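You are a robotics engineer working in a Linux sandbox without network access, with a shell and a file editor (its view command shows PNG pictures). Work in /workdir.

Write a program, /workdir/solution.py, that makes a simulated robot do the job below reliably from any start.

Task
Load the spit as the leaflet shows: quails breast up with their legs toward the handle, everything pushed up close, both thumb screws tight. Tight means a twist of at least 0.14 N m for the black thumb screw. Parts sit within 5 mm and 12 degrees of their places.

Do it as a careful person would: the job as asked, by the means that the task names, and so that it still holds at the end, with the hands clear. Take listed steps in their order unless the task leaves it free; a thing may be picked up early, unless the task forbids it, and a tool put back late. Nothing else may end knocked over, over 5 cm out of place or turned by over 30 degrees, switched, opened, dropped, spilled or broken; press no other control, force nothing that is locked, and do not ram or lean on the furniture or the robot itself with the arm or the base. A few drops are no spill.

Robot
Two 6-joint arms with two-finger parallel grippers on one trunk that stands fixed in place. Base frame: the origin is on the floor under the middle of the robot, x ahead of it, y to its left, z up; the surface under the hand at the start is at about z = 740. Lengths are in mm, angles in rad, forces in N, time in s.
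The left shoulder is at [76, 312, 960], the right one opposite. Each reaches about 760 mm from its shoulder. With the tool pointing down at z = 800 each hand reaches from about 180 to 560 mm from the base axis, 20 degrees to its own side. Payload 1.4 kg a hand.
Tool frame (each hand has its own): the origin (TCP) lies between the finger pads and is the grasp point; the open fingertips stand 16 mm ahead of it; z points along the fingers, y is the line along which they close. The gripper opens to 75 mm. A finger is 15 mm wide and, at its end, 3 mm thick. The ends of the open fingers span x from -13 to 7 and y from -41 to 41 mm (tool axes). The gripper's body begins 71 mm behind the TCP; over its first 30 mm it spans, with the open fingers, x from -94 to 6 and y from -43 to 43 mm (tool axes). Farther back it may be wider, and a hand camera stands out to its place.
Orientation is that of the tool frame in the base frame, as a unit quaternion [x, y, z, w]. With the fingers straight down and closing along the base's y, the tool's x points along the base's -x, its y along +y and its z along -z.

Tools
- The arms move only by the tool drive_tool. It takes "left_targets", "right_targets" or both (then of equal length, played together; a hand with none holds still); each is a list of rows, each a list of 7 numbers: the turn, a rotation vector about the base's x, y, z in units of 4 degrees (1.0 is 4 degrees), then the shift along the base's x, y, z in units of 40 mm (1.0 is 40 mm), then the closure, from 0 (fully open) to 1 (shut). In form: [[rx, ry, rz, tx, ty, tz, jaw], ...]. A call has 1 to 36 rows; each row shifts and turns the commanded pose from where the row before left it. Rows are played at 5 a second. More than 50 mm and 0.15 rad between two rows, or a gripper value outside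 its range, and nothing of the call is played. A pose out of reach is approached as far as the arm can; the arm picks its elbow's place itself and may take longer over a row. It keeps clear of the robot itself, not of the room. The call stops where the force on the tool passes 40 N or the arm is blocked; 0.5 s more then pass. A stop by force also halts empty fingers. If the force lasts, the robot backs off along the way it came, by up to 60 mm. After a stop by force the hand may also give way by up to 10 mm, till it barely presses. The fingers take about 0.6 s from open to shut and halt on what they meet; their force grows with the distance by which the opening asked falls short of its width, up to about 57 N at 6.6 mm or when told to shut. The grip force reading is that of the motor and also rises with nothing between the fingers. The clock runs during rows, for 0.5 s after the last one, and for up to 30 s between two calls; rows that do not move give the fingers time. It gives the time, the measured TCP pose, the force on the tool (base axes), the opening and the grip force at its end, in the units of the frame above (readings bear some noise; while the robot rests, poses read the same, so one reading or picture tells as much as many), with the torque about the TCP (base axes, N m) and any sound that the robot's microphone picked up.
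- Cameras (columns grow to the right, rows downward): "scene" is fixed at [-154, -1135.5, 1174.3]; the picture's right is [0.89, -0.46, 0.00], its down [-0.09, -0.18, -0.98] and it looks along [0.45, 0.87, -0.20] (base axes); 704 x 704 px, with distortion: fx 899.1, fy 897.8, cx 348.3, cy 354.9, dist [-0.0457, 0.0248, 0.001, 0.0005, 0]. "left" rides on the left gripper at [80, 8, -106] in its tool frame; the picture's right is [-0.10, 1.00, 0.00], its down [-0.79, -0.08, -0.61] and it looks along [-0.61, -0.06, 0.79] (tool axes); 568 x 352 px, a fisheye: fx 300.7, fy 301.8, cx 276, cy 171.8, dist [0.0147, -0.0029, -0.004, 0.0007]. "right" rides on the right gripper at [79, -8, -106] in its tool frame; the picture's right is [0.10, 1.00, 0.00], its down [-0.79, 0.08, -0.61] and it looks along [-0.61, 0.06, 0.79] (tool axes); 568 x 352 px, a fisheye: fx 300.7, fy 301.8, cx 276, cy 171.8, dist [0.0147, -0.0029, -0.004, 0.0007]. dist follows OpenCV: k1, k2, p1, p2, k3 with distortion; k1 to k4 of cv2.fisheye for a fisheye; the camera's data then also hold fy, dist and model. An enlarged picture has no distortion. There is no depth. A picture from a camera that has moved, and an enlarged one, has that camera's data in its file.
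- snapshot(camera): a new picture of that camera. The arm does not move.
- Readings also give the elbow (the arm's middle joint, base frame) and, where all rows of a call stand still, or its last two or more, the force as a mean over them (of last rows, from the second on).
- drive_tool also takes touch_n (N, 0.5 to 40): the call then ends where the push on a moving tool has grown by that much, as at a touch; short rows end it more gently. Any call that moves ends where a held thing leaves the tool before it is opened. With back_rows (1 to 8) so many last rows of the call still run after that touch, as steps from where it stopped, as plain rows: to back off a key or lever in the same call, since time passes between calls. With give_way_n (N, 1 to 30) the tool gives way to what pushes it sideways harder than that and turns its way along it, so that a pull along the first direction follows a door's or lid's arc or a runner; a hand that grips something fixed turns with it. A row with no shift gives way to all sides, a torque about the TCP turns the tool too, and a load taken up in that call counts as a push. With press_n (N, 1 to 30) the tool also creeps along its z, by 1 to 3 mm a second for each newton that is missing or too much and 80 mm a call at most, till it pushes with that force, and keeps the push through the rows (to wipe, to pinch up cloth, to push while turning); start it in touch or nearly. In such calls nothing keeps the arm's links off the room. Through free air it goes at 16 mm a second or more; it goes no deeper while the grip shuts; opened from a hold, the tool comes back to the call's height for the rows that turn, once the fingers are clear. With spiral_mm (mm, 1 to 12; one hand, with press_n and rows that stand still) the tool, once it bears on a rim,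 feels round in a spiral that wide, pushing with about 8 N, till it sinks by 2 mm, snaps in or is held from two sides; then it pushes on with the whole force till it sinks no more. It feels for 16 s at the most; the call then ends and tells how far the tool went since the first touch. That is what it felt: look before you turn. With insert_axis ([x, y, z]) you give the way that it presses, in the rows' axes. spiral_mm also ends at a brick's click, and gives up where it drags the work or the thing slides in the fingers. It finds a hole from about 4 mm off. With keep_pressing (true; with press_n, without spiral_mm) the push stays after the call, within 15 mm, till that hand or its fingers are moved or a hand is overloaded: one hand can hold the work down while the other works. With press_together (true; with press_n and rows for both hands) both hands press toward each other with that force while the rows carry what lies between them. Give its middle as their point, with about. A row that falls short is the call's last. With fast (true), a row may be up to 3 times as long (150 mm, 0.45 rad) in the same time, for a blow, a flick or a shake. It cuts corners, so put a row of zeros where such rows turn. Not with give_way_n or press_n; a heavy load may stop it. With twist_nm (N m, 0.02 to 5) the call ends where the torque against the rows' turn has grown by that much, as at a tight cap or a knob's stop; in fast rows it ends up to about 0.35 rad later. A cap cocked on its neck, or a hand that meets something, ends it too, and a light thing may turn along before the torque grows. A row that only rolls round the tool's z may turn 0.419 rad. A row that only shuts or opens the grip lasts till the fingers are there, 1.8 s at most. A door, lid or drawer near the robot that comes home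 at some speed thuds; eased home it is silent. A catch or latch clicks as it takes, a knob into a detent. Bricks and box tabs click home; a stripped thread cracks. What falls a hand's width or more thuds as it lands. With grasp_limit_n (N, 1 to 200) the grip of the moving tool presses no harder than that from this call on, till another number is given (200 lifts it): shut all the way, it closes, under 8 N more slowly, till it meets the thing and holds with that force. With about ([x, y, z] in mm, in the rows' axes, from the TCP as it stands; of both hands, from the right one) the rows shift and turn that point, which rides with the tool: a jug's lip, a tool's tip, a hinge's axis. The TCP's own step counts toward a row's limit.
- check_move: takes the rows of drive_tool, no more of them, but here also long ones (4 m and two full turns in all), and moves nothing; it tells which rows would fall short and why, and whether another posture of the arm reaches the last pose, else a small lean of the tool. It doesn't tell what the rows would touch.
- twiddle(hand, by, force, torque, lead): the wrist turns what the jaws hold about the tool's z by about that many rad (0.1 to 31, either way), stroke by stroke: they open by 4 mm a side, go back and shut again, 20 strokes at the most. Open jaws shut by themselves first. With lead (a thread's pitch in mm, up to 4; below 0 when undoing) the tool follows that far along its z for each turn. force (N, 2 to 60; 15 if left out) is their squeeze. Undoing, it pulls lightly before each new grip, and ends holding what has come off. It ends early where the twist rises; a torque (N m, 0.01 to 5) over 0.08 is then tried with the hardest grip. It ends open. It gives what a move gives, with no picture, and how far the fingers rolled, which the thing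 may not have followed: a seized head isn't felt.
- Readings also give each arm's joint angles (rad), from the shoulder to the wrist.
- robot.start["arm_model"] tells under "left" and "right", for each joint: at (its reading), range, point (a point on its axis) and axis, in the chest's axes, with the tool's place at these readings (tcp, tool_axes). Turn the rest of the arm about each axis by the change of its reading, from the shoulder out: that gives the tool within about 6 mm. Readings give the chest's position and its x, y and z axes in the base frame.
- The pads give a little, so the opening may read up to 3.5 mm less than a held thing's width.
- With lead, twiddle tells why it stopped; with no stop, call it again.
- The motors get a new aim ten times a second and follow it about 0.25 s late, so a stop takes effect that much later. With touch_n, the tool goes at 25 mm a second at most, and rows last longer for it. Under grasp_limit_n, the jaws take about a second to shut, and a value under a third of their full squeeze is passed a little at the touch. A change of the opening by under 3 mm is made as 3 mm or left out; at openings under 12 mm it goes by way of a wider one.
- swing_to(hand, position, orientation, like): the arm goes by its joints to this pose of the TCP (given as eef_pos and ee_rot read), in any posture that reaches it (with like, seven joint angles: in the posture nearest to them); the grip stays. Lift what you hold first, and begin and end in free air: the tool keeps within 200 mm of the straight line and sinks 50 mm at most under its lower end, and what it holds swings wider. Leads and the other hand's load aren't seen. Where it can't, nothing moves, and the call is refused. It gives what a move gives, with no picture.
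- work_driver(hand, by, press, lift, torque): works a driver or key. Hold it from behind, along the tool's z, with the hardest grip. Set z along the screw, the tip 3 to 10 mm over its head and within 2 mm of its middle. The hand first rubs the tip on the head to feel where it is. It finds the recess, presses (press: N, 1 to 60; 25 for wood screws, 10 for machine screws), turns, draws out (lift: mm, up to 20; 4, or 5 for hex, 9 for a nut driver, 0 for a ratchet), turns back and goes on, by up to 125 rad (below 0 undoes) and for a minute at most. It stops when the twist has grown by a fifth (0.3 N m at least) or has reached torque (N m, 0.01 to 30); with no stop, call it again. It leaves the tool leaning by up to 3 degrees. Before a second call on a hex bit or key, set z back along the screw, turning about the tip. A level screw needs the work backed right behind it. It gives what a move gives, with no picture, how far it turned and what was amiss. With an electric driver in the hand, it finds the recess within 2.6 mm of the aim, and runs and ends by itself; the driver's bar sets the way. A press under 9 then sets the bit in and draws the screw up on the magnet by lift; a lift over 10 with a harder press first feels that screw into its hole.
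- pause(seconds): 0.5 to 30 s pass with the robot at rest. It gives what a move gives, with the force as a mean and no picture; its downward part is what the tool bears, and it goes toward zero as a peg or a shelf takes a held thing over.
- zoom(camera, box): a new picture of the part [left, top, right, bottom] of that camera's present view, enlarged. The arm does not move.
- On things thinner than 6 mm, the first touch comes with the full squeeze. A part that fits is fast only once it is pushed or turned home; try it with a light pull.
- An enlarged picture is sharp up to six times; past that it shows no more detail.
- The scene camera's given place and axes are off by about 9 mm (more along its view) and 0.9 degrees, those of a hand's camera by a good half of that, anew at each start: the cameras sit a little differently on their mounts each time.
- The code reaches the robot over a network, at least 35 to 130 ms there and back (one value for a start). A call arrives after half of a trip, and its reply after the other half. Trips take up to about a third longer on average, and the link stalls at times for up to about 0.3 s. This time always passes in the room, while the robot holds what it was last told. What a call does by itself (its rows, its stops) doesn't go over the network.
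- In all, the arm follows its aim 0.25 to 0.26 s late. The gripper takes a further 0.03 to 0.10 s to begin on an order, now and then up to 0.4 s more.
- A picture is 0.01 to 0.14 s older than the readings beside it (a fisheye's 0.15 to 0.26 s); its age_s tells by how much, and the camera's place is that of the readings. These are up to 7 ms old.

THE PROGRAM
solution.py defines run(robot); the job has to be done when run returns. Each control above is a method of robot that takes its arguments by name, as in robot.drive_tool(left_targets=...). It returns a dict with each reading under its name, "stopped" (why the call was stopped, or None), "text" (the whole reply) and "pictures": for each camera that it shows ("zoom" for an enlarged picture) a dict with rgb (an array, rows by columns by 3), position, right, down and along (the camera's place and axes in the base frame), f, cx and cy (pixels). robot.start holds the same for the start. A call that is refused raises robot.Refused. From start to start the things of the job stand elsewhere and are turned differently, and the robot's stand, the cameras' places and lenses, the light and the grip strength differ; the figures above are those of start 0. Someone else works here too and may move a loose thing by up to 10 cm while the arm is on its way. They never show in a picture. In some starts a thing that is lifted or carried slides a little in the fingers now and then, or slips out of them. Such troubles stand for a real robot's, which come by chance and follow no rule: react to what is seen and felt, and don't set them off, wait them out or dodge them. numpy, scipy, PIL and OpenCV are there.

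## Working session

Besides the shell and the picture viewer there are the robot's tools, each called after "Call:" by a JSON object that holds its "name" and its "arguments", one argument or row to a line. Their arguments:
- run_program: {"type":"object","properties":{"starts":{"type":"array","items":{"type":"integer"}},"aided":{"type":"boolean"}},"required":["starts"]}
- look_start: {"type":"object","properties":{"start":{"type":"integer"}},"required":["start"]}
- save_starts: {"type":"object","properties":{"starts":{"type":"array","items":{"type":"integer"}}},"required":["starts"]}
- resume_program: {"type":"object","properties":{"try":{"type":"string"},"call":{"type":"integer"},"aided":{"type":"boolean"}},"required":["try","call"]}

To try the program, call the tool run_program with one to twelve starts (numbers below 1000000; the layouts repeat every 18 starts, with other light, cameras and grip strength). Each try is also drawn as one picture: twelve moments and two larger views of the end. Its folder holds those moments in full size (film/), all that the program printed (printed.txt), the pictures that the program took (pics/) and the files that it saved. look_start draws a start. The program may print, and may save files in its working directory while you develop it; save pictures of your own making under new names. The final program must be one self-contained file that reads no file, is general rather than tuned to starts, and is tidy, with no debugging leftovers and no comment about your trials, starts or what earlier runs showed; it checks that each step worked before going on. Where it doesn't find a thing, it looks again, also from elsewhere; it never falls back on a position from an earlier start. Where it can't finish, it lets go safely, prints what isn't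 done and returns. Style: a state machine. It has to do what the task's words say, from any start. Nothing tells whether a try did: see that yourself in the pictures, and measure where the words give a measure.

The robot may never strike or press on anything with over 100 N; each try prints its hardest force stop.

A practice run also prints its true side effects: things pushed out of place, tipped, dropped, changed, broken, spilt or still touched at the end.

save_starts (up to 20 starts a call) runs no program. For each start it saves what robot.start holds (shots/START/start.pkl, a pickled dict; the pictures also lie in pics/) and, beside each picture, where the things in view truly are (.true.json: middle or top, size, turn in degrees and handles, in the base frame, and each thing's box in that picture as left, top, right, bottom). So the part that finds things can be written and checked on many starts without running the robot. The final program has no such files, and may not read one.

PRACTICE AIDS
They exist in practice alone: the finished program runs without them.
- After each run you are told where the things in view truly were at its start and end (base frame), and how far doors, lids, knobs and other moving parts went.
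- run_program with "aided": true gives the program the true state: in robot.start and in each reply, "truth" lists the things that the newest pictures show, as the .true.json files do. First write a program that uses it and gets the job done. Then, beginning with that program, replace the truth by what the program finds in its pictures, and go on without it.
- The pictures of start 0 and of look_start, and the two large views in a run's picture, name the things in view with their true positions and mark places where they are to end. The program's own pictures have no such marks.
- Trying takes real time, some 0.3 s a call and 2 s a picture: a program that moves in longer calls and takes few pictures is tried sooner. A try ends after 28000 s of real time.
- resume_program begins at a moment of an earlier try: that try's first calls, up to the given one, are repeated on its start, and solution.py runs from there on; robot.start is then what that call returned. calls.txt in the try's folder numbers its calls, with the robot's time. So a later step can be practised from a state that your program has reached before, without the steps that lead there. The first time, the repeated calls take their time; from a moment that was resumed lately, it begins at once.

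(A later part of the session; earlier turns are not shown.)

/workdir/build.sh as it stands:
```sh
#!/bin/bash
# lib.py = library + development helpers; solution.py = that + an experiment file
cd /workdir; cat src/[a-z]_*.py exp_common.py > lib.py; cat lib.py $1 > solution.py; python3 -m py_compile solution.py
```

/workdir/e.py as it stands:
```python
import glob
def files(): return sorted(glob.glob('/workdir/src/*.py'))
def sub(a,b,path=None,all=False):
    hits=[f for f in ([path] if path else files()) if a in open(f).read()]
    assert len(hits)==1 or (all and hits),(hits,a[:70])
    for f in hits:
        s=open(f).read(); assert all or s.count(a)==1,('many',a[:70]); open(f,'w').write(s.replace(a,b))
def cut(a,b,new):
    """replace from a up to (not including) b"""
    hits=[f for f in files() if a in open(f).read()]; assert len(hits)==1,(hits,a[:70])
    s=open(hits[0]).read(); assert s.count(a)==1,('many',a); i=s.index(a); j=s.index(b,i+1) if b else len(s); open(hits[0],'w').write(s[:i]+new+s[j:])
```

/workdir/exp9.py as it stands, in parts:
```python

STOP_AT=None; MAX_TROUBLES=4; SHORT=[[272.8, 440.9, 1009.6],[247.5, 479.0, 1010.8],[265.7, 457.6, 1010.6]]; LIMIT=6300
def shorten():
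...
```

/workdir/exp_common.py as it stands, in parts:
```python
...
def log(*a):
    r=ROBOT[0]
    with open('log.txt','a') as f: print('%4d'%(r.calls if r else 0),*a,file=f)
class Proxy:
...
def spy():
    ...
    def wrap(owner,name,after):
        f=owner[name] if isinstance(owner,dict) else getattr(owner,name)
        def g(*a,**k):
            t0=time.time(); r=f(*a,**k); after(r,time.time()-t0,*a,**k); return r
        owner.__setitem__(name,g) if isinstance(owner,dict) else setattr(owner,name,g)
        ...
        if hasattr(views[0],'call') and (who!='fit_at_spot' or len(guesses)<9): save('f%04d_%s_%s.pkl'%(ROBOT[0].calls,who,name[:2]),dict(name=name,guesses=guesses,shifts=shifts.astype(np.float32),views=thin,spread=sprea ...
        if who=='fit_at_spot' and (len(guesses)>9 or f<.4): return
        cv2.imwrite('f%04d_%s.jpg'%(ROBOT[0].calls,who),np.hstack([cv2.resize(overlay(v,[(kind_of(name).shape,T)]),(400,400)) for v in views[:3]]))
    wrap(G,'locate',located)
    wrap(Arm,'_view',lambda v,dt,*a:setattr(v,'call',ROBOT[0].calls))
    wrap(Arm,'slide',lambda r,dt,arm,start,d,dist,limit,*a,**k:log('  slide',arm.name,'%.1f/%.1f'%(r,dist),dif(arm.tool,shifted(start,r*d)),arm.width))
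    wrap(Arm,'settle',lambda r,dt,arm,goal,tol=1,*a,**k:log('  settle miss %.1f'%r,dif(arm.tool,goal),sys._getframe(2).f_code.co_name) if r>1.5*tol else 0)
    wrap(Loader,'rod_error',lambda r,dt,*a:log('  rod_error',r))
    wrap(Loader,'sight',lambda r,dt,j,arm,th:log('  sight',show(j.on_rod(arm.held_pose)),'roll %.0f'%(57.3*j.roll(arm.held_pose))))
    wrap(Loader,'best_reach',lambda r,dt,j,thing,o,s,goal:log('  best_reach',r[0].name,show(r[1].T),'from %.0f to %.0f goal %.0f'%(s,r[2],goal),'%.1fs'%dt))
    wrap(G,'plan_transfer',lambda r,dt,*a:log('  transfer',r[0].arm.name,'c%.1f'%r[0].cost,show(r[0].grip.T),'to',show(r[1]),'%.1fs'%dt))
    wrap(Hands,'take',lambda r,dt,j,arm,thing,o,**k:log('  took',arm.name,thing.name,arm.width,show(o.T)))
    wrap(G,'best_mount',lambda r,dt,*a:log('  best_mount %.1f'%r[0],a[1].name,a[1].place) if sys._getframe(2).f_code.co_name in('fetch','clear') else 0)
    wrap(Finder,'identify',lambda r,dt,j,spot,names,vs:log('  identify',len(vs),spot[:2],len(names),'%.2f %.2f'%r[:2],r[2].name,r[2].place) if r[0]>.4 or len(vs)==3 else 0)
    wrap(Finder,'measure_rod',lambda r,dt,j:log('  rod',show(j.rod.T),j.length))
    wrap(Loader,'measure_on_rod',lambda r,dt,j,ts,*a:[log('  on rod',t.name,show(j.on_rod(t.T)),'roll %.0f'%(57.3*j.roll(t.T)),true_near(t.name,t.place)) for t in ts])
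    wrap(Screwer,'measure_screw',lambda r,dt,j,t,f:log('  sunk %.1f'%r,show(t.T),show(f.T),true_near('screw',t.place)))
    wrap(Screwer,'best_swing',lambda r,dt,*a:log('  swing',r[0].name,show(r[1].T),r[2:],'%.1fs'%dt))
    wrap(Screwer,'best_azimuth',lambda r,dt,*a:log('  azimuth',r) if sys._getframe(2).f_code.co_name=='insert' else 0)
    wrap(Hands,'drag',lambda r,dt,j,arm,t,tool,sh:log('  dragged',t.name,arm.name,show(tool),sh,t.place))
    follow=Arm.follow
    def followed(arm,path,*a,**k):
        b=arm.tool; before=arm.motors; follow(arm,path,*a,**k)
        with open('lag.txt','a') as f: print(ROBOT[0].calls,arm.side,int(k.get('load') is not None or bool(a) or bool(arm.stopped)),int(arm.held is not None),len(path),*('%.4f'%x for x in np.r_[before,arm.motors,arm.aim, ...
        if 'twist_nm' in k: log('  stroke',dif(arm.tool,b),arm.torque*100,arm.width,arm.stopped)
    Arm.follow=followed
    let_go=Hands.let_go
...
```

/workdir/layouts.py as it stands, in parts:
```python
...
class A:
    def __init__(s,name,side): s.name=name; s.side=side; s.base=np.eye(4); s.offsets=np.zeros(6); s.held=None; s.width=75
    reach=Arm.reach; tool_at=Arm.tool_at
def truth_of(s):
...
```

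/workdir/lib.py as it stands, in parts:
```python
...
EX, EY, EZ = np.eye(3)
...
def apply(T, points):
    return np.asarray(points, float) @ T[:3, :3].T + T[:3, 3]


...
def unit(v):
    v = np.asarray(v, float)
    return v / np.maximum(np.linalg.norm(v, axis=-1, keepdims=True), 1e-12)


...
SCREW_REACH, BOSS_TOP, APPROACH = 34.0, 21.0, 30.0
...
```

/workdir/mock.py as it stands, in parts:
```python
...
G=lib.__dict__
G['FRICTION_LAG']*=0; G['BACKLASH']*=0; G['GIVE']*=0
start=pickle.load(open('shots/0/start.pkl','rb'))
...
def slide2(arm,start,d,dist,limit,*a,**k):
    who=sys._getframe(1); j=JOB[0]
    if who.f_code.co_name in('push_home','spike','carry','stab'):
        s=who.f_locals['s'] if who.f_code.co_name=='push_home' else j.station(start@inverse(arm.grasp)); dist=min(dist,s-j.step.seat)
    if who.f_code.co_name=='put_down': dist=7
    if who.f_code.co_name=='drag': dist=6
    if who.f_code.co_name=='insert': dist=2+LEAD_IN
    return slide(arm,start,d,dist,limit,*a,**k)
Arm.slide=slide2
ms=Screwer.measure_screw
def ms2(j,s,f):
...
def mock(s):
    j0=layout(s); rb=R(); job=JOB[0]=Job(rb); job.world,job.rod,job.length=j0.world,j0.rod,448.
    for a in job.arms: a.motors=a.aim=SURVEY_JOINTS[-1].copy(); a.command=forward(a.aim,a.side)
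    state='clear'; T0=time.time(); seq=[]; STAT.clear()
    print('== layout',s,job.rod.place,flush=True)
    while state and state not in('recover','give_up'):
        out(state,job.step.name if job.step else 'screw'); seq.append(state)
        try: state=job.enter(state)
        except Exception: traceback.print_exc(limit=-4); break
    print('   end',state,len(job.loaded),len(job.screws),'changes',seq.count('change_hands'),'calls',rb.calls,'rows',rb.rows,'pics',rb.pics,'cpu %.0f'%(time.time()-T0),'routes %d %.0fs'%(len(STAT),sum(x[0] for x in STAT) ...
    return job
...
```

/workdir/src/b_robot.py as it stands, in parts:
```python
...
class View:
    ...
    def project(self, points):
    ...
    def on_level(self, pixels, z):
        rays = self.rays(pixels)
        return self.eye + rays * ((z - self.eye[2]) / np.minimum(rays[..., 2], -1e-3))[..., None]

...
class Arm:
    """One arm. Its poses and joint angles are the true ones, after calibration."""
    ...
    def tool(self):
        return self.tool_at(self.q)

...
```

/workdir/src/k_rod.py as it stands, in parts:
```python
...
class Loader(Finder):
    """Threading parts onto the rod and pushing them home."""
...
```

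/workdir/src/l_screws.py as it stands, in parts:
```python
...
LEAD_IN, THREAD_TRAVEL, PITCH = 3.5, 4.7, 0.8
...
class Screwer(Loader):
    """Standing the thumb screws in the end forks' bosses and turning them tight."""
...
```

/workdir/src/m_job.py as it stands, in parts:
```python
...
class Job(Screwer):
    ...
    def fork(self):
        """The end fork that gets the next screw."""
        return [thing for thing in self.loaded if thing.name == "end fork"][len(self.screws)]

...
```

```bash
cd /workdir && python3 - <<'EOF'
from e import *
sub("s.held=None; s.width=75\n    reach=Arm.reach;","s.held=None; s.width=75; s.shift=np.zeros(3)\n    shift_at=Arm.shift_at; reach=Arm.reach;",'layouts.py')
sub("G['FRICTION_LAG']*=0;","G['FRICTION']*=0; G['SAG']*=0;",'mock.py')
sub("    for a in job.arms: a.motors=a.aim","    for a in job.arms: a.in_step=True; a.motors=a.aim",'mock.py')
sub("    if who.f_code.co_name=='insert': dist=2+LEAD_IN\n","    if who.f_code.co_name=='insert': dist=2.5+LEAD_IN if who.f_locals['rim'] else 6\n",'mock.py')
sub("ms=Screwer.measure_screw","""fb=Screwer.find_boss
def fb2(j,fork,arm,views,screws,spread):
    return apply(fork.T,BOSS_TOP*EZ)
Screwer.find_boss=fb2
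sp=Loader.spike
def sp2(j,arm,step,o):
    print('   spike',arm.name,'look %.2f'%-unit((arm.grasp@arm.mount)[:3,3])[0],'z',arm.grasp[:3,2]*57.3); return sp(j,arm,step,o)
Loader.spike=sp2
ms=Screwer.measure_screw""",'mock.py')
sub("wrap(Loader,'sight',lambda r,dt,j,arm,th:log(","wrap(Loader,'sight',lambda r,dt,j,arm:log(",'exp_common.py')
sub("lambda r,dt,j,thing,o,s,goal:log('  best_reach'","lambda r,dt,j,thing,o,s,goal,*a:log('  best_reach'",'exp_common.py')
sub("if sys._getframe(2).f_code.co_name=='insert' else 0)","if sys._getframe(2).f_code.co_name=='hover' else 0)\n    wrap(Screwer,'find_boss',lambda r,dt,j,f,arm,vs,*a:log('  boss',r,'tip',apply(arm.held_pose,SCREW_REACH*EX),'miss',vs[-1].on_level(vs[-1].project(r),apply(arm.held_pose,SCREW_REACH*EX)[2])-apply(arm.held_pose,SCREW_REACH*EX),'tool',arm.tool[:3,3]))",'exp_common.py')
sub("SHORT=[[272.8, 440.9, 1009.6],[247.5, 479.0, 1010.8],[265.7, 457.6, 1010.6]]","SHORT=[]",'exp9.py')
EOF
python3 lint.py; ./build.sh exp9.py; (timeout 500 python3 mock.py 0 2 4 > m1.txt 2>&1 &  timeout 500 python3 mock.py 1 9 12 > m2.txt 2>&1; wait); cat m1.txt m2.txt | cut -c1-170
```

```text
unused globals []
unknown attrs ['CORNER', 'SIZE', 'STEP']
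unused attrs ['__doc__', 'advance', 'back_off', 'change_hands', 'fetch', 'find_parts', 'gauge', 'give_up', 'inspect', 'recover', 'review', 'set_screw', 'shoot', 'torque', 'turn_screw']
bad call take 1011
long lines []
== layout 0 [540. 340. 820.]
   transfer double fork [498. 107.] -> [ 470. -165.] clear 1s
   transfer double fork [611. 239.] -> [470. -60.] clear 1s
   transfer bearing [511. 169.] -> [470.  45.] fetch 3s
   spike left look 0.56 z [  0.   36.9 -43.8]
   spike left look 0.56 z [  0.   36.9 -43.8]
   spike left look 0.56 z [  0.   36.9 -43.8]
   transfer end fork [468.1 509.1] -> [ 470. -130.] fetch 0s
   transfer screw [392.9 171.9] -> [365. 150.] fetch 0s
   swing left tilt 0.15 2.75
   transfer screw [397.  570.4] -> [400. 150.] fetch 2s
   swing right tilt 0.70 2.16
   end None 9 2 changes 5 calls 667 rows 5794 pics 134 cpu 28 routes 150 3s
== layout 2 [590. 290. 820.]
   transfer bearing [452. 380.] -> [505.  10.] fetch 2s
   spike left look -0.34 z [ 16.9  41.1 -36.1]
   spike right look -0.01 z [-32.4  35.5 -31.2]
   transfer double fork [542. 157.] -> [505. -60.] fetch 2s
   spike right look 0.33 z [-16.9  18.8 -51.4]
   transfer end fork [689.7 433.8] -> [ 505. -165.] fetch 2s
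   transfer handle [ 592. -299.] -> [ 505. -270.] fetch 2s
   swing left tilt 0.90 2.36
   transfer screw [481.5 230.5] -> [505.  10.] fetch 1s
   swing right tilt 0.90 1.96
   end None 9 2 changes 5 calls 661 rows 5565 pics 131 cpu 24 routes 142 3s
== layout 4 [490. 390. 820.]
   lift cost 3.0 quail right transfer
   transfer quail [451. -35.] -> [330. -60.] clear 1s
   transfer bearing [522. 335.] -> [330.  45.] fetch 2s
   spike left look 0.57 z [ -0.   23.4 -52.3]
   spike left look 0.57 z [ -0.   23.4 -52.3]
   transfer double fork [541. 231.] -> [330. -25.] fetch 5s
   spike left look 0.57 z [ -0.   23.4 -52.3]
   transfer end fork [591.7 412.5] -> [330. -60.] fetch 0s
   transfer screw [419.7 191.9] -> [400. 150.] fetch 1s
   swing left tilt 0.15 2.75
   transfer screw [310.3 366.3] -> [330.  10.] fetch 0s
   swing left tilt 0.50 2.36
   end None 9 2 changes 5 calls 658 rows 5734 pics 134 cpu 30 routes 146 3s
== layout 1 [490. 240. 820.]
   transfer double fork [453. 172.] -> [ 470. -270.] clear 3s
   transfer bearing [350. 442.] -> [365. -25.] fetch 3s
   transfer end fork [314.2 338.6] -> [330. -25.] fetch 1s
   spike left look 0.56 z [  0.   43.  -37.8]
   spike left look 0.56 z [  0.   43.  -37.8]
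   spike right look 0.33 z [-16.9   0.  -54.7]
   transfer end fork [426.3 351. ] -> [400. -25.] fetch 1s
   swing left tilt 0.15 2.75
   transfer screw [264.8 212.2] -> [400.  45.] fetch 1s
   swing right tilt 0.15 2.75
   end None 9 2 changes 3 calls 616 rows 5569 pics 131 cpu 30 routes 146 3s
== layout 9 [540. 140. 820.]
   DRAG
   transfer double fork [583.  13.] -> [523.  13.] clear 10s
   transfer double fork [523.  13.] -> [ 400. -130.] clear 1s
   spike right look -0.01 z [-32.4  30.5 -36.2]
   spike right look 0.33 z [-16.9   0.  -54.7]
   spike right look 0.58 z [  0.    0.  -57.3]
   transfer end fork [ 494.8 -168.5] -> [ 400. -130.] fetch 1s
   transfer handle [ 626. -556.] -> [ 400. -130.] fetch 0s
   transfer screw [415.5 244.7] -> [400.  10.] fetch 0s
   swing left tilt 0.50 2.36
   lift cost 2.9 screw left transfer
   transfer screw [492.9 203. ] -> [365. -95.] fetch 1s
   swing right tilt 0.30 2.75
   end None 9 2 changes 2 calls 613 rows 5293 pics 129 cpu 52 routes 138 3s
== layout 12 [640. 340. 820.]
   lift cost 3.4 double fork right transfer
   transfer double fork [609.   7.] -> [ 575. -130.] clear 1s
   transfer end fork [500.9 514. ] -> [575.  80.] fetch 1s
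   spike left look -0.34 z [ 16.9  41.1 -36.1]
   spike left look -0.34 z [ 16.9  35.3 -41.9]
   transfer double fork [519. 404.] -> [575.  80.] fetch 1s
   lift cost 2.9 quail right fetch
   spike right look 0.28 z [-16.9  35.3 -41.9]
   transfer end fork [525.8 295.9] -> [540. 115.] fetch 1s
   transfer screw [440.2 494.9] -> [435. 150.] fetch 0s
   swing left tilt 0.90 1.96
   transfer screw [458.5 102.2] -> [435. 115.] fetch 0s
   swing right tilt 1.10 1.57
   end None 9 2 changes 5 calls 716 rows 5782 pics 134 cpu 19 routes 152 3s
```

```bash
cd /workdir && sed -i 's/MAX_TROUBLES=4/MAX_TROUBLES=6/' exp9.py && ./build.sh exp9.py && df -h /workdir | tail -1 && du -sh runs state
```

```text
/dev/vda        252G  6.5G   75G   8% /
3.5G	runs
568M	state
```

Call:
{"name": "run_program", "arguments": {
  "starts": [0,1,2,4,7,9,12,13,15,17],
  "aided": true
}}

```text
start 0: the program ran to its end; ended at 1106 s after 636 calls; force stops 0; side effects: qs quail2 is still touched; picture: runs/046_start0/film.png
truly, at the start (base frame, mm): brass spit bearing middle [511.0, 169.0, 755.0], turned 16.0 degrees; end fork middle [451.0, 513.0, 756.0], turned 167.0 degrees; raw quail middle [371.0, 22.0, 771.0], turned -87.0 degrees; double fork middle [498.0, 107.0, 751.0], turned -167.0 degrees; raw quail middle [367.0, -104.0, 771.0], turned -96.0 degrees; double fork middle [611.0, 239.0, 751.0], turned 86.0 degrees; raw quail middle [365.0, -230.0, 771.0], turned -88.0 degrees; end fork middle [319.0, 260.0, 756.0], turned 17.0 degrees; wooden spit handle middle [510.0, -325.0, 753.0], turned 177.0 degrees; black thumb screw middle [380.0, 168.0, 753.0], turned 109.0 degrees; black thumb screw middle [410.0, 574.0, 753.0], turned 107.0 degrees; thumb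 screw holder middle [340.0, 415.0, 749.0], turned -90.0 degrees; steel quail tray middle [368.0, -103.0, 747.0], turned -91.0 degrees
truly, at the end (base frame, mm): brass spit bearing middle [540.0, 328.0, 819.0], turned 90.0 degrees; end fork middle [451.0, 513.0, 756.0], turned 167.0 degrees; raw quail middle [371.0, 22.0, 771.0], turned -87.0 degrees; double fork middle [475.0, -125.0, 751.0], turned -94.0 degrees; raw quail middle [367.0, -104.0, 771.0], turned -96.0 degrees; double fork middle [478.0, 12.0, 751.0], turned 90.0 degrees; raw quail middle [569.0, 67.0, 784.0], turned -92.0 degrees; end fork middle [540.0, 287.0, 824.0], turned -90.0 degrees; wooden spit handle middle [510.0, -325.0, 753.0], turned 177.0 degrees; black thumb screw middle [380.0, 168.0, 753.0], turned 109.0 degrees; black thumb screw middle [410.0, 574.0, 753.0], turned 107.0 degrees; leaflet middle [707.0, -63.0, 873.0], turned -89.0 degrees; steel quail tray middle [368.0, -103.0, 747.0], turned -91.0 degrees; thumb screw holder middle [340.0, 415.0, 749.0], turned -90.0 degrees
Trouble in state mount: a straight move leaves the reach of the right arm
Trouble in state fetch: the quail sits askew in the fingers
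Trouble in state inspect: the quail is not seen on the rod
Trouble in state clear: no clear way for the left arm
Trouble in state clear: no clear way for the left arm
Trouble in state clear: the quail is not where it was
Trouble in state clear: no clear way for the left arm
cut off
loaded 2 screws 0

start 1: the program ran to its end; ended at 886 s after 401 calls; force stops 0; side effects: none; picture: runs/046_start1/film.png
truly, at the start (base frame, mm): brass spit bearing middle [350.0, 442.0, 755.0], turned 164.0 degrees; end fork middle [316.0, 356.0, 756.0], turned 84.0 degrees; raw quail middle [355.0, -137.0, 771.0], turned -89.0 degrees; double fork middle [453.0, 172.0, 751.0], turned -38.0 degrees; raw quail middle [347.0, -263.0, 771.0], turned -98.0 degrees; double fork middle [385.0, 35.0, 751.0], turned 143.0 degrees; raw quail middle [340.0, -388.0, 771.0], turned -90.0 degrees; end fork middle [412.0, 361.0, 756.0], turned 145.0 degrees; wooden spit handle middle [591.0, -343.0, 753.0], turned 131.0 degrees; black thumb screw middle [276.0, 205.0, 757.0], turned -157.0 degrees; black thumb screw middle [255.0, -1.0, 749.0], turned -138.0 degrees; steel quail tray middle [347.0, -262.0, 747.0], turned -93.0 degrees; thumb screw holder middle [312.0, 189.0, 749.0], turned -98.0 degrees
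truly, at the end (base frame, mm): brass spit bearing middle [490.0, 228.0, 819.0], turned 90.0 degrees; end fork middle [316.0, 356.0, 756.0], turned 84.0 degrees; raw quail middle [355.0, -137.0, 771.0], turned -89.0 degrees; double fork middle [476.0, -270.0, 751.0], turned -4.0 degrees; raw quail middle [347.0, -263.0, 771.0], turned -98.0 degrees; double fork middle [435.0, 24.0, 751.0], turned 143.0 degrees; raw quail middle [340.0, -388.0, 771.0], turned -90.0 degrees; end fork middle [370.0, 44.0, 754.0], turned -2.0 degrees; wooden spit handle middle [591.0, -343.0, 753.0], turned 131.0 degrees; black thumb screw middle [276.0, 205.0, 757.0], turned -157.0 degrees; black thumb screw middle [255.0, -1.0, 749.0], turned -138.0 degrees; thumb screw holder middle [312.0, 189.0, 749.0], turned -98.0 degrees; steel quail tray middle [347.0, -262.0, 747.0], turned -93.0 degrees; leaflet middle [779.0, 39.0, 873.0], turned -92.0 degrees
Trouble in state fetch: the end fork has slipped out of the left hand
Trouble in state fetch: the fingers did not get hold of the end fork
Trouble in state fetch: there is no place to lay the end fork
Trouble in state fetch: the fingers did not get hold of the end fork
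Trouble in state clear: there is no place to lay the end fork
Trouble in state clear: there is no place to lay the end fork
Trouble in state clear: there is no place to lay the end fork
cut off
loaded 1 screws 0

start 2: the program ran to its end; ended at 980 s after 555 calls; force stops 0; side effects: none; picture: runs/046_start2/film.png
truly, at the start (base frame, mm): brass spit bearing middle [452.0, 380.0, 755.0], turned 149.0 degrees; end fork middle [557.0, 70.0, 756.0], turned -85.0 degrees; raw quail middle [389.0, -39.0, 771.0], turned -85.0 degrees; double fork middle [542.0, 157.0, 751.0], turned 26.0 degrees; raw quail middle [390.0, -165.0, 771.0], turned -94.0 degrees; double fork middle [525.0, -54.0, 751.0], turned -31.0 degrees; raw quail middle [392.0, -291.0, 771.0], turned -86.0 degrees; end fork middle [693.0, 451.0, 756.0], turned 79.0 degrees; wooden spit handle middle [592.0, -299.0, 753.0], turned -84.0 degrees; black thumb screw middle [358.0, 119.0, 753.0], turned 114.0 degrees; black thumb screw middle [491.0, 222.0, 749.0], turned -22.0 degrees; thumb screw holder middle [390.0, 365.0, 749.0], turned -90.0 degrees; steel quail tray middle [390.0, -164.0, 747.0], turned -89.0 degrees
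truly, at the end (base frame, mm): brass spit bearing middle [591.0, 278.0, 819.0], turned 90.0 degrees; end fork middle [591.0, 237.0, 824.0], turned -90.0 degrees; raw quail middle [389.0, -39.0, 771.0], turned -85.0 degrees; double fork middle [542.0, 157.0, 751.0], turned 26.0 degrees; raw quail middle [590.0, 197.0, 824.0], turned -94.0 degrees; double fork middle [525.0, -46.0, 751.0], turned -41.0 degrees; raw quail middle [590.0, -306.0, 762.0], turned -92.0 degrees; end fork middle [693.0, 451.0, 756.0], turned 79.0 degrees; wooden spit handle middle [630.0, -299.0, 753.0], turned -87.0 degrees; black thumb screw middle [358.0, 119.0, 753.0], turned 114.0 degrees; black thumb screw middle [491.0, 222.0, 749.0], turned -22.0 degrees; steel quail tray middle [390.0, -164.0, 747.0], turned -89.0 degrees; leaflet middle [772.0, 113.0, 873.0], turned -108.0 degrees; thumb screw holder middle [390.0, 365.0, 749.0], turned -90.0 degrees
Trouble in state mount: the quail has slipped out of the right hand
Trouble in state clear: there is no place to lay the quail
Trouble in state clear: there is no place to lay the quail
Trouble in state clear: the quail has slipped out of the right hand
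Trouble in state clear: the fingers did not get hold of the quail
Trouble in state fetch: the double fork has slipped out of the right hand
Trouble in state fetch: the fingers did not get hold of the double fork
cut off
loaded 3 screws 0

start 4: the program ran to its end; ended at 977 s after 519 calls; force stops 0; side effects: none; picture: runs/046_start4/film.png
truly, at the start (base frame, mm): brass spit bearing middle [522.0, 335.0, 755.0], turned 71.0 degrees; end fork middle [586.0, 396.0, 756.0], turned -109.0 degrees; raw quail middle [451.0, -35.0, 771.0], turned -89.0 degrees; double fork middle [541.0, 231.0, 751.0], turned -177.0 degrees; raw quail middle [444.0, -161.0, 771.0], turned -98.0 degrees; double fork middle [316.0, 176.0, 751.0], turned -25.0 degrees; raw quail middle [439.0, -287.0, 771.0], turned -90.0 degrees; end fork middle [415.0, 335.0, 756.0], turned -60.0 degrees; wooden spit handle middle [321.0, -194.0, 753.0], turned 103.0 degrees; black thumb screw middle [429.0, 183.0, 749.0], turned -7.0 degrees; black thumb screw middle [322.0, 373.0, 753.0], turned -62.0 degrees; thumb screw holder middle [290.0, 465.0, 749.0], turned -90.0 degrees; steel quail tray middle [445.0, -160.0, 747.0], turned -93.0 degrees
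truly, at the end (base frame, mm): brass spit bearing middle [547.0, 286.0, 752.0], turned -86.0 degrees; end fork middle [586.0, 396.0, 756.0], turned -109.0 degrees; raw quail middle [335.0, -64.0, 767.0], turned -91.0 degrees; double fork middle [541.0, 231.0, 751.0], turned -177.0 degrees; raw quail middle [444.0, -161.0, 771.0], turned -98.0 degrees; double fork middle [316.0, 176.0, 751.0], turned -25.0 degrees; raw quail middle [439.0, -287.0, 771.0], turned -90.0 degrees; end fork middle [415.0, 335.0, 756.0], turned -60.0 degrees; wooden spit handle middle [321.0, -194.0, 753.0], turned 103.0 degrees; black thumb screw middle [429.0, 183.0, 749.0], turned -7.0 degrees; black thumb screw middle [322.0, 373.0, 753.0], turned -62.0 degrees; thumb screw holder middle [290.0, 465.0, 749.0], turned -90.0 degrees; leaflet middle [761.0, 87.0, 873.0], turned -107.0 degrees
Trouble in state clear: the double fork is not where it was
Trouble in state fetch: the bearing has slipped out of the left hand
Trouble in state fetch: there is no place to lay the bearing
Trouble in state fetch: there is no place to lay the bearing
Trouble in state fetch: there is no place to lay the bearing
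Trouble in state fetch: there is no place to lay the bearing
Trouble in state fetch: there is no place to lay the bearing
cut off
loaded 0 screws 0

start 7: the program ran to its end; ended at 1118 s after 656 calls; force stops 0; side effects: none; picture: runs/046_start7/film.png
truly, at the start (base frame, mm): brass spit bearing middle [317.0, 133.0, 755.0], turned 93.0 degrees; end fork middle [437.0, 362.0, 756.0], turned -148.0 degrees; raw quail middle [431.0, -86.0, 771.0], turned -98.0 degrees; double fork middle [468.0, 145.0, 751.0], turned 27.0 degrees; raw quail middle [403.0, -209.0, 771.0], turned -107.0 degrees; double fork middle [480.0, 255.0, 751.0], turned 45.0 degrees; raw quail middle [377.0, -332.0, 771.0], turned -99.0 degrees; end fork middle [381.0, 249.0, 756.0], turned 104.0 degrees; wooden spit handle middle [598.0, -269.0, 753.0], turned -108.0 degrees; black thumb screw middle [432.0, 607.0, 753.0], turned -170.0 degrees; black thumb screw middle [464.0, 458.0, 753.0], turned 104.0 degrees; thumb screw holder middle [340.0, 415.0, 749.0], turned -90.0 degrees; steel quail tray middle [404.0, -208.0, 747.0], turned -102.0 degrees
truly, at the end (base frame, mm): brass spit bearing middle [540.0, 328.0, 819.0], turned 90.0 degrees; end fork middle [393.0, 316.0, 756.0], turned -152.0 degrees; raw quail middle [431.0, -86.0, 771.0], turned -98.0 degrees; double fork middle [468.0, 145.0, 751.0], turned 27.0 degrees; raw quail middle [403.0, -209.0, 771.0], turned -107.0 degrees; double fork middle [480.0, 255.0, 751.0], turned 45.0 degrees; raw quail middle [551.0, -113.0, 767.0], turned -87.0 degrees; end fork middle [541.0, 287.0, 824.0], turned -90.0 degrees; wooden spit handle middle [598.0, -269.0, 753.0], turned -108.0 degrees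; black thumb screw middle [432.0, 607.0, 753.0], turned -170.0 degrees; black thumb screw middle [464.0, 458.0, 753.0], turned 104.0 degrees; steel quail tray middle [404.0, -208.0, 747.0], turned -102.0 degrees; leaflet middle [759.0, 68.0, 873.0], turned -76.0 degrees; thumb screw holder middle [340.0, 415.0, 749.0], turned -90.0 degrees
Trouble in state inspect: the bearing is not seen on the rod
Trouble in state inspect: the bearing is not seen on the rod
Trouble in state inspect: the bearing is not seen on the rod
Trouble in state fetch: the end fork is not where it was
Trouble in state fetch: the quail sits askew in the fingers
Trouble in state fetch: the quail sits askew in the fingers
Trouble in state mount: the quail has slipped out of the right hand
cut off
loaded 2 screws 0

start 9: the program ran to its end; ended at 2706 s after 1640 calls; force stops 0; side effects: none; picture: runs/046_start9/film.png
truly, at the start (base frame, mm): brass spit bearing middle [363.0, 66.0, 755.0], turned 87.0 degrees; end fork middle [503.0, -184.0, 756.0], turned -62.0 degrees; raw quail middle [363.0, -244.0, 771.0], turned -87.0 degrees; double fork middle [493.0, 97.0, 751.0], turned -68.0 degrees; raw quail middle [360.0, -370.0, 771.0], turned -96.0 degrees; double fork middle [583.0, 13.0, 751.0], turned -133.0 degrees; raw quail middle [358.0, -496.0, 771.0], turned -88.0 degrees; end fork middle [415.0, -23.0, 756.0], turned -160.0 degrees; wooden spit handle middle [626.0, -556.0, 753.0], turned 158.0 degrees; black thumb screw middle [427.0, 239.0, 749.0], turned -107.0 degrees; black thumb screw middle [499.0, 191.0, 762.0], turned -64.0 degrees; steel quail tray middle [361.0, -369.0, 747.0], turned -91.0 degrees; thumb screw holder middle [340.0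, 215.0, 749.0], turned -90.0 degrees
truly, at the end (base frame, mm): brass spit bearing middle [541.0, 128.0, 819.0], turned 90.0 degrees; end fork middle [541.0, 87.0, 824.0], turned -90.0 degrees; raw quail middle [363.0, -244.0, 771.0], turned -87.0 degrees; double fork middle [493.0, 97.0, 751.0], turned -68.0 degrees; raw quail middle [540.0, 47.0, 824.0], turned -93.0 degrees; double fork middle [592.0, -235.0, 754.0], turned 76.0 degrees; raw quail middle [358.0, -496.0, 771.0], turned -88.0 degrees; end fork middle [415.0, -23.0, 756.0], turned -160.0 degrees; wooden spit handle middle [626.0, -556.0, 753.0], turned 158.0 degrees; black thumb screw middle [427.0, 239.0, 749.0], turned -107.0 degrees; black thumb screw middle [499.0, 191.0, 762.0], turned -64.0 degrees; leaflet middle [775.0, -65.0, 873.0], turned -92.0 degrees; thumb screw holder middle [340.0, 215.0, 749.0], turned -90.0 degrees; steel quail tray middle [361.0, -369.0, 747.0], turned -91.0 degrees
Trouble in state mount: the double fork does not go onto the rod
Trouble in state search: the double fork is not on the rod
Trouble in state search: the double fork is not on the rod
Trouble in state search: the double fork is not on the rod
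Trouble in state search: the double fork is not on the rod
Trouble in state search: the double fork is not on the rod
Trouble in state search: the double fork is not on the rod
cut off
loaded 3 screws 0

start 12: the program ran to its end; ended at 789 s after 444 calls; force stops 0; side effects: none; picture: runs/046_start12/film.png
truly, at the start (base frame, mm): brass spit bearing middle [506.0, 151.0, 755.0], turned 102.0 degrees; end fork middle [508.0, 498.0, 756.0], turned -66.0 degrees; raw quail middle [455.0, -22.0, 771.0], turned -88.0 degrees; double fork middle [519.0, 404.0, 751.0], turned 70.0 degrees; raw quail middle [450.0, -148.0, 771.0], turned -97.0 degrees; double fork middle [609.0, 7.0, 751.0], turned 75.0 degrees; raw quail middle [447.0, -274.0, 771.0], turned -89.0 degrees; end fork middle [513.0, 284.0, 756.0], turned -137.0 degrees; wooden spit handle middle [599.0, -263.0, 753.0], turned -115.0 degrees; black thumb screw middle [430.0, 486.0, 753.0], turned -51.0 degrees; black thumb screw middle [470.0, 108.0, 749.0], turned -64.0 degrees; thumb screw holder middle [440.0, 415.0, 749.0], turned -90.0 degrees
truly, at the end (base frame, mm): brass spit bearing middle [447.0, 149.0, 755.0], turned 92.0 degrees; end fork middle [508.0, 498.0, 756.0], turned -66.0 degrees; raw quail middle [455.0, -22.0, 771.0], turned -88.0 degrees; double fork middle [519.0, 404.0, 751.0], turned 70.0 degrees; raw quail middle [450.0, -148.0, 771.0], turned -97.0 degrees; double fork middle [579.0, 43.0, 751.0], turned 83.0 degrees; raw quail middle [447.0, -274.0, 771.0], turned -89.0 degrees; end fork middle [513.0, 284.0, 756.0], turned -137.0 degrees; wooden spit handle middle [599.0, -263.0, 753.0], turned -115.0 degrees; black thumb screw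 middle [430.0, 486.0, 753.0], turned -51.0 degrees; black thumb screw middle [470.0, 108.0, 749.0], turned -64.0 degrees; thumb screw holder middle [440.0, 415.0, 749.0], turned -90.0 degrees; steel quail tray middle [451.0, -147.0, 747.0], turned -92.0 degrees; leaflet middle [861.0, 103.0, 873.0], turned -95.0 degrees
Trouble in state clear: the fingers did not get hold of the double fork
Trouble in state clear: the fingers did not get hold of the double fork
Trouble in state clear: the double fork has slipped out of the left hand
Trouble in state fetch: the fingers do not get round the bearing
Trouble in state fetch: the fingers do not get round the bearing
Trouble in state fetch: the bearing sits askew in the fingers
Trouble in state fetch: the fingers do not get round the bearing
cut off
loaded 0 screws 0

start 13: the program ran to its end; ended at 988 s after 505 calls; force stops 1, the hardest at 49 N; side effects: none; picture: runs/046_start13/film.png
truly, at the start (base frame, mm): brass spit bearing middle [421.0, 322.0, 755.0], turned 66.0 degrees; end fork middle [570.0, 466.0, 756.0], turned 5.0 degrees; raw quail middle [449.0, 18.0, 771.0], turned -85.0 degrees; double fork middle [471.0, 243.0, 751.0], turned -90.0 degrees; raw quail middle [450.0, -108.0, 771.0], turned -94.0 degrees; double fork middle [625.0, 145.0, 751.0], turned 59.0 degrees; raw quail middle [452.0, -234.0, 771.0], turned -86.0 degrees; end fork middle [417.0, 509.0, 756.0], turned -174.0 degrees; wooden spit handle middle [429.0, -375.0, 753.0], turned -20.0 degrees; black thumb screw middle [322.0, 503.0, 753.0], turned -58.0 degrees; black thumb screw middle [383.0, 213.0, 753.0], turned 180.0 degrees; thumb screw holder middle [390.0, 415.0, 749.0], turned -90.0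 degrees; steel quail tray middle [450.0, -107.0, 747.0], turned -89.0 degrees
truly, at the end (base frame, mm): brass spit bearing middle [591.0, 328.0, 819.0], turned -90.0 degrees; end fork middle [593.0, 4.0, 754.0], turned -27.0 degrees; raw quail middle [445.0, 18.0, 771.0], turned -76.0 degrees; double fork middle [471.0, 243.0, 751.0], turned -90.0 degrees; raw quail middle [450.0, -108.0, 771.0], turned -94.0 degrees; double fork middle [562.0, 154.0, 751.0], turned 32.0 degrees; raw quail middle [452.0, -234.0, 771.0], turned -86.0 degrees; end fork middle [437.0, 160.0, 754.0], turned 141.0 degrees; wooden spit handle middle [429.0, -375.0, 753.0], turned -20.0 degrees; black thumb screw middle [322.0, 503.0, 753.0], turned -58.0 degrees; black thumb screw middle [383.0, 213.0, 753.0], turned 180.0 degrees; steel quail tray middle [450.0, -107.0, 747.0], turned -89.0 degrees; thumb screw holder middle [390.0, 415.0, 749.0], turned -90.0 degrees; leaflet middle [879.0, 206.0, 873.0], turned -89.0 degrees
Trouble in state mount: the end fork has slipped out of the right hand
Trouble in state fetch: the end fork has slipped out of the left hand
Trouble in state clear: the fingers did not get hold of the end fork
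Trouble in state clear: the fingers did not get hold of the end fork
Trouble in state clear: the fingers did not get hold of the end fork
Trouble in state fetch: there is no place to lay the end fork
Trouble in state fetch: there is no place to lay the end fork
cut off
loaded 1 screws 0

start 15: the program ran to its end; ended at 2939 s after 1780 calls; force stops 0; side effects: none; picture: runs/046_start15/film.png
truly, at the start (base frame, mm): brass spit bearing middle [277.0, 310.0, 755.0], turned -146.0 degrees; end fork middle [563.0, 69.0, 756.0], turned -96.0 degrees; raw quail middle [298.0, -24.0, 771.0], turned -87.0 degrees; double fork middle [390.0, 478.0, 751.0], turned -6.0 degrees; raw quail middle [294.0, -150.0, 771.0], turned -96.0 degrees; double fork middle [383.0, 268.0, 751.0], turned -175.0 degrees; raw quail middle [292.0, -276.0, 771.0], turned -88.0 degrees; end fork middle [464.0, 106.0, 756.0], turned -34.0 degrees; wooden spit handle middle [481.0, -214.0, 753.0], turned -20.0 degrees; black thumb screw middle [321.0, 362.0, 753.0], turned -6.0 degrees; black thumb screw middle [580.0, 185.0, 753.0], turned -88.0 degrees; steel quail tray middle [295.0, -149.0, 747.0], turned -91.0 degrees; thumb screw holder middle [290.0, 415.0, 749.0], turned -90.0 degrees
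truly, at the end (base frame, mm): brass spit bearing middle [491.0, 328.0, 819.0], turned -90.0 degrees; end fork middle [491.0, -19.0, 824.0], turned 87.0 degrees; raw quail middle [491.0, 29.0, 824.0], turned -90.0 degrees; double fork middle [489.0, 84.0, 819.0], turned -90.0 degrees; raw quail middle [488.0, 138.0, 824.0], turned -90.0 degrees; double fork middle [489.0, 192.0, 819.0], turned 90.0 degrees; raw quail middle [489.0, 246.0, 824.0], turned -90.0 degrees; end fork middle [489.0, 286.0, 824.0], turned -93.0 degrees; wooden spit handle middle [490.0, -99.0, 819.0], turned -90.0 degrees; black thumb screw middle [490.0, -37.0, 852.0], turned 77.0 degrees; black thumb screw middle [490.0, 304.0, 852.0], turned 127.0 degrees; thumb screw holder middle [290.0, 415.0, 749.0], turned -90.0 degrees
Trouble in state clear: the screw is not where it was
Trouble in state fetch: the fingers do not get round the end fork
Trouble in state set_screw: the screw does not go into the boss
Trouble in state fetch: the fingers do not get round the screw
loaded 9 screws 2

start 17: the program ran to its end; ended at 1609 s after 853 calls; force stops 0; side effects: none; picture: runs/046_start17/film.png
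truly, at the start (base frame, mm): brass spit bearing middle [509.0, 253.0, 755.0], turned -152.0 degrees; end fork middle [592.0, 327.0, 756.0], turned 14.0 degrees; raw quail middle [426.0, -194.0, 771.0], turned -80.0 degrees; double fork middle [673.0, 79.0, 751.0], turned 180.0 degrees; raw quail middle [438.0, -319.0, 771.0], turned -89.0 degrees; double fork middle [428.0, 58.0, 751.0], turned 31.0 degrees; raw quail middle [452.0, -444.0, 771.0], turned -81.0 degrees; end fork middle [619.0, -15.0, 756.0], turned -43.0 degrees; wooden spit handle middle [634.0, -146.0, 753.0], turned 101.0 degrees; black thumb screw middle [421.0, 379.0, 753.0], turned 164.0 degrees; black thumb screw middle [404.0, 270.0, 769.0], turned 130.0 degrees; steel quail tray middle [438.0, -318.0, 747.0], turned -84.0 degrees; thumb screw holder middle [407.0, 242.0, 749.0], turned -83.0 degrees
truly, at the end (base frame, mm): brass spit bearing middle [590.0, 178.0, 819.0], turned 90.0 degrees; raw quail middle [590.0, 97.0, 824.0], turned -88.0 degrees; double fork middle [673.0, 79.0, 751.0], turned 180.0 degrees; raw quail middle [592.0, -11.0, 824.0], turned -90.0 degrees; double fork middle [590.0, 43.0, 819.0], turned -88.0 degrees; raw quail middle [452.0, -444.0, 771.0], turned -81.0 degrees; end fork middle [590.0, 137.0, 824.0], turned -90.0 degrees; wooden spit handle middle [383.0, -24.0, 753.0], turned -32.0 degrees; thumb screw holder middle [407.0, 242.0, 749.0], turned -83.0 degrees; leaflet middle [865.0, 19.0, 873.0], turned -96.0 degrees; steel quail tray middle [438.0, -318.0, 747.0], turned -84.0 degrees
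Trouble in state clear: the fingers do not get round the handle
Trouble in state inspect: the bearing is not seen on the rod
Trouble in state fetch: the end fork is not where it was
Trouble in state fetch: the end fork is not where it was
Trouble in state advance: a straight move leaves the reach of the right arm
Trouble in state fetch: the double fork is not where it was
Trouble in state fetch: no hand gets at the double fork
cut off
loaded 5 screws 0
```

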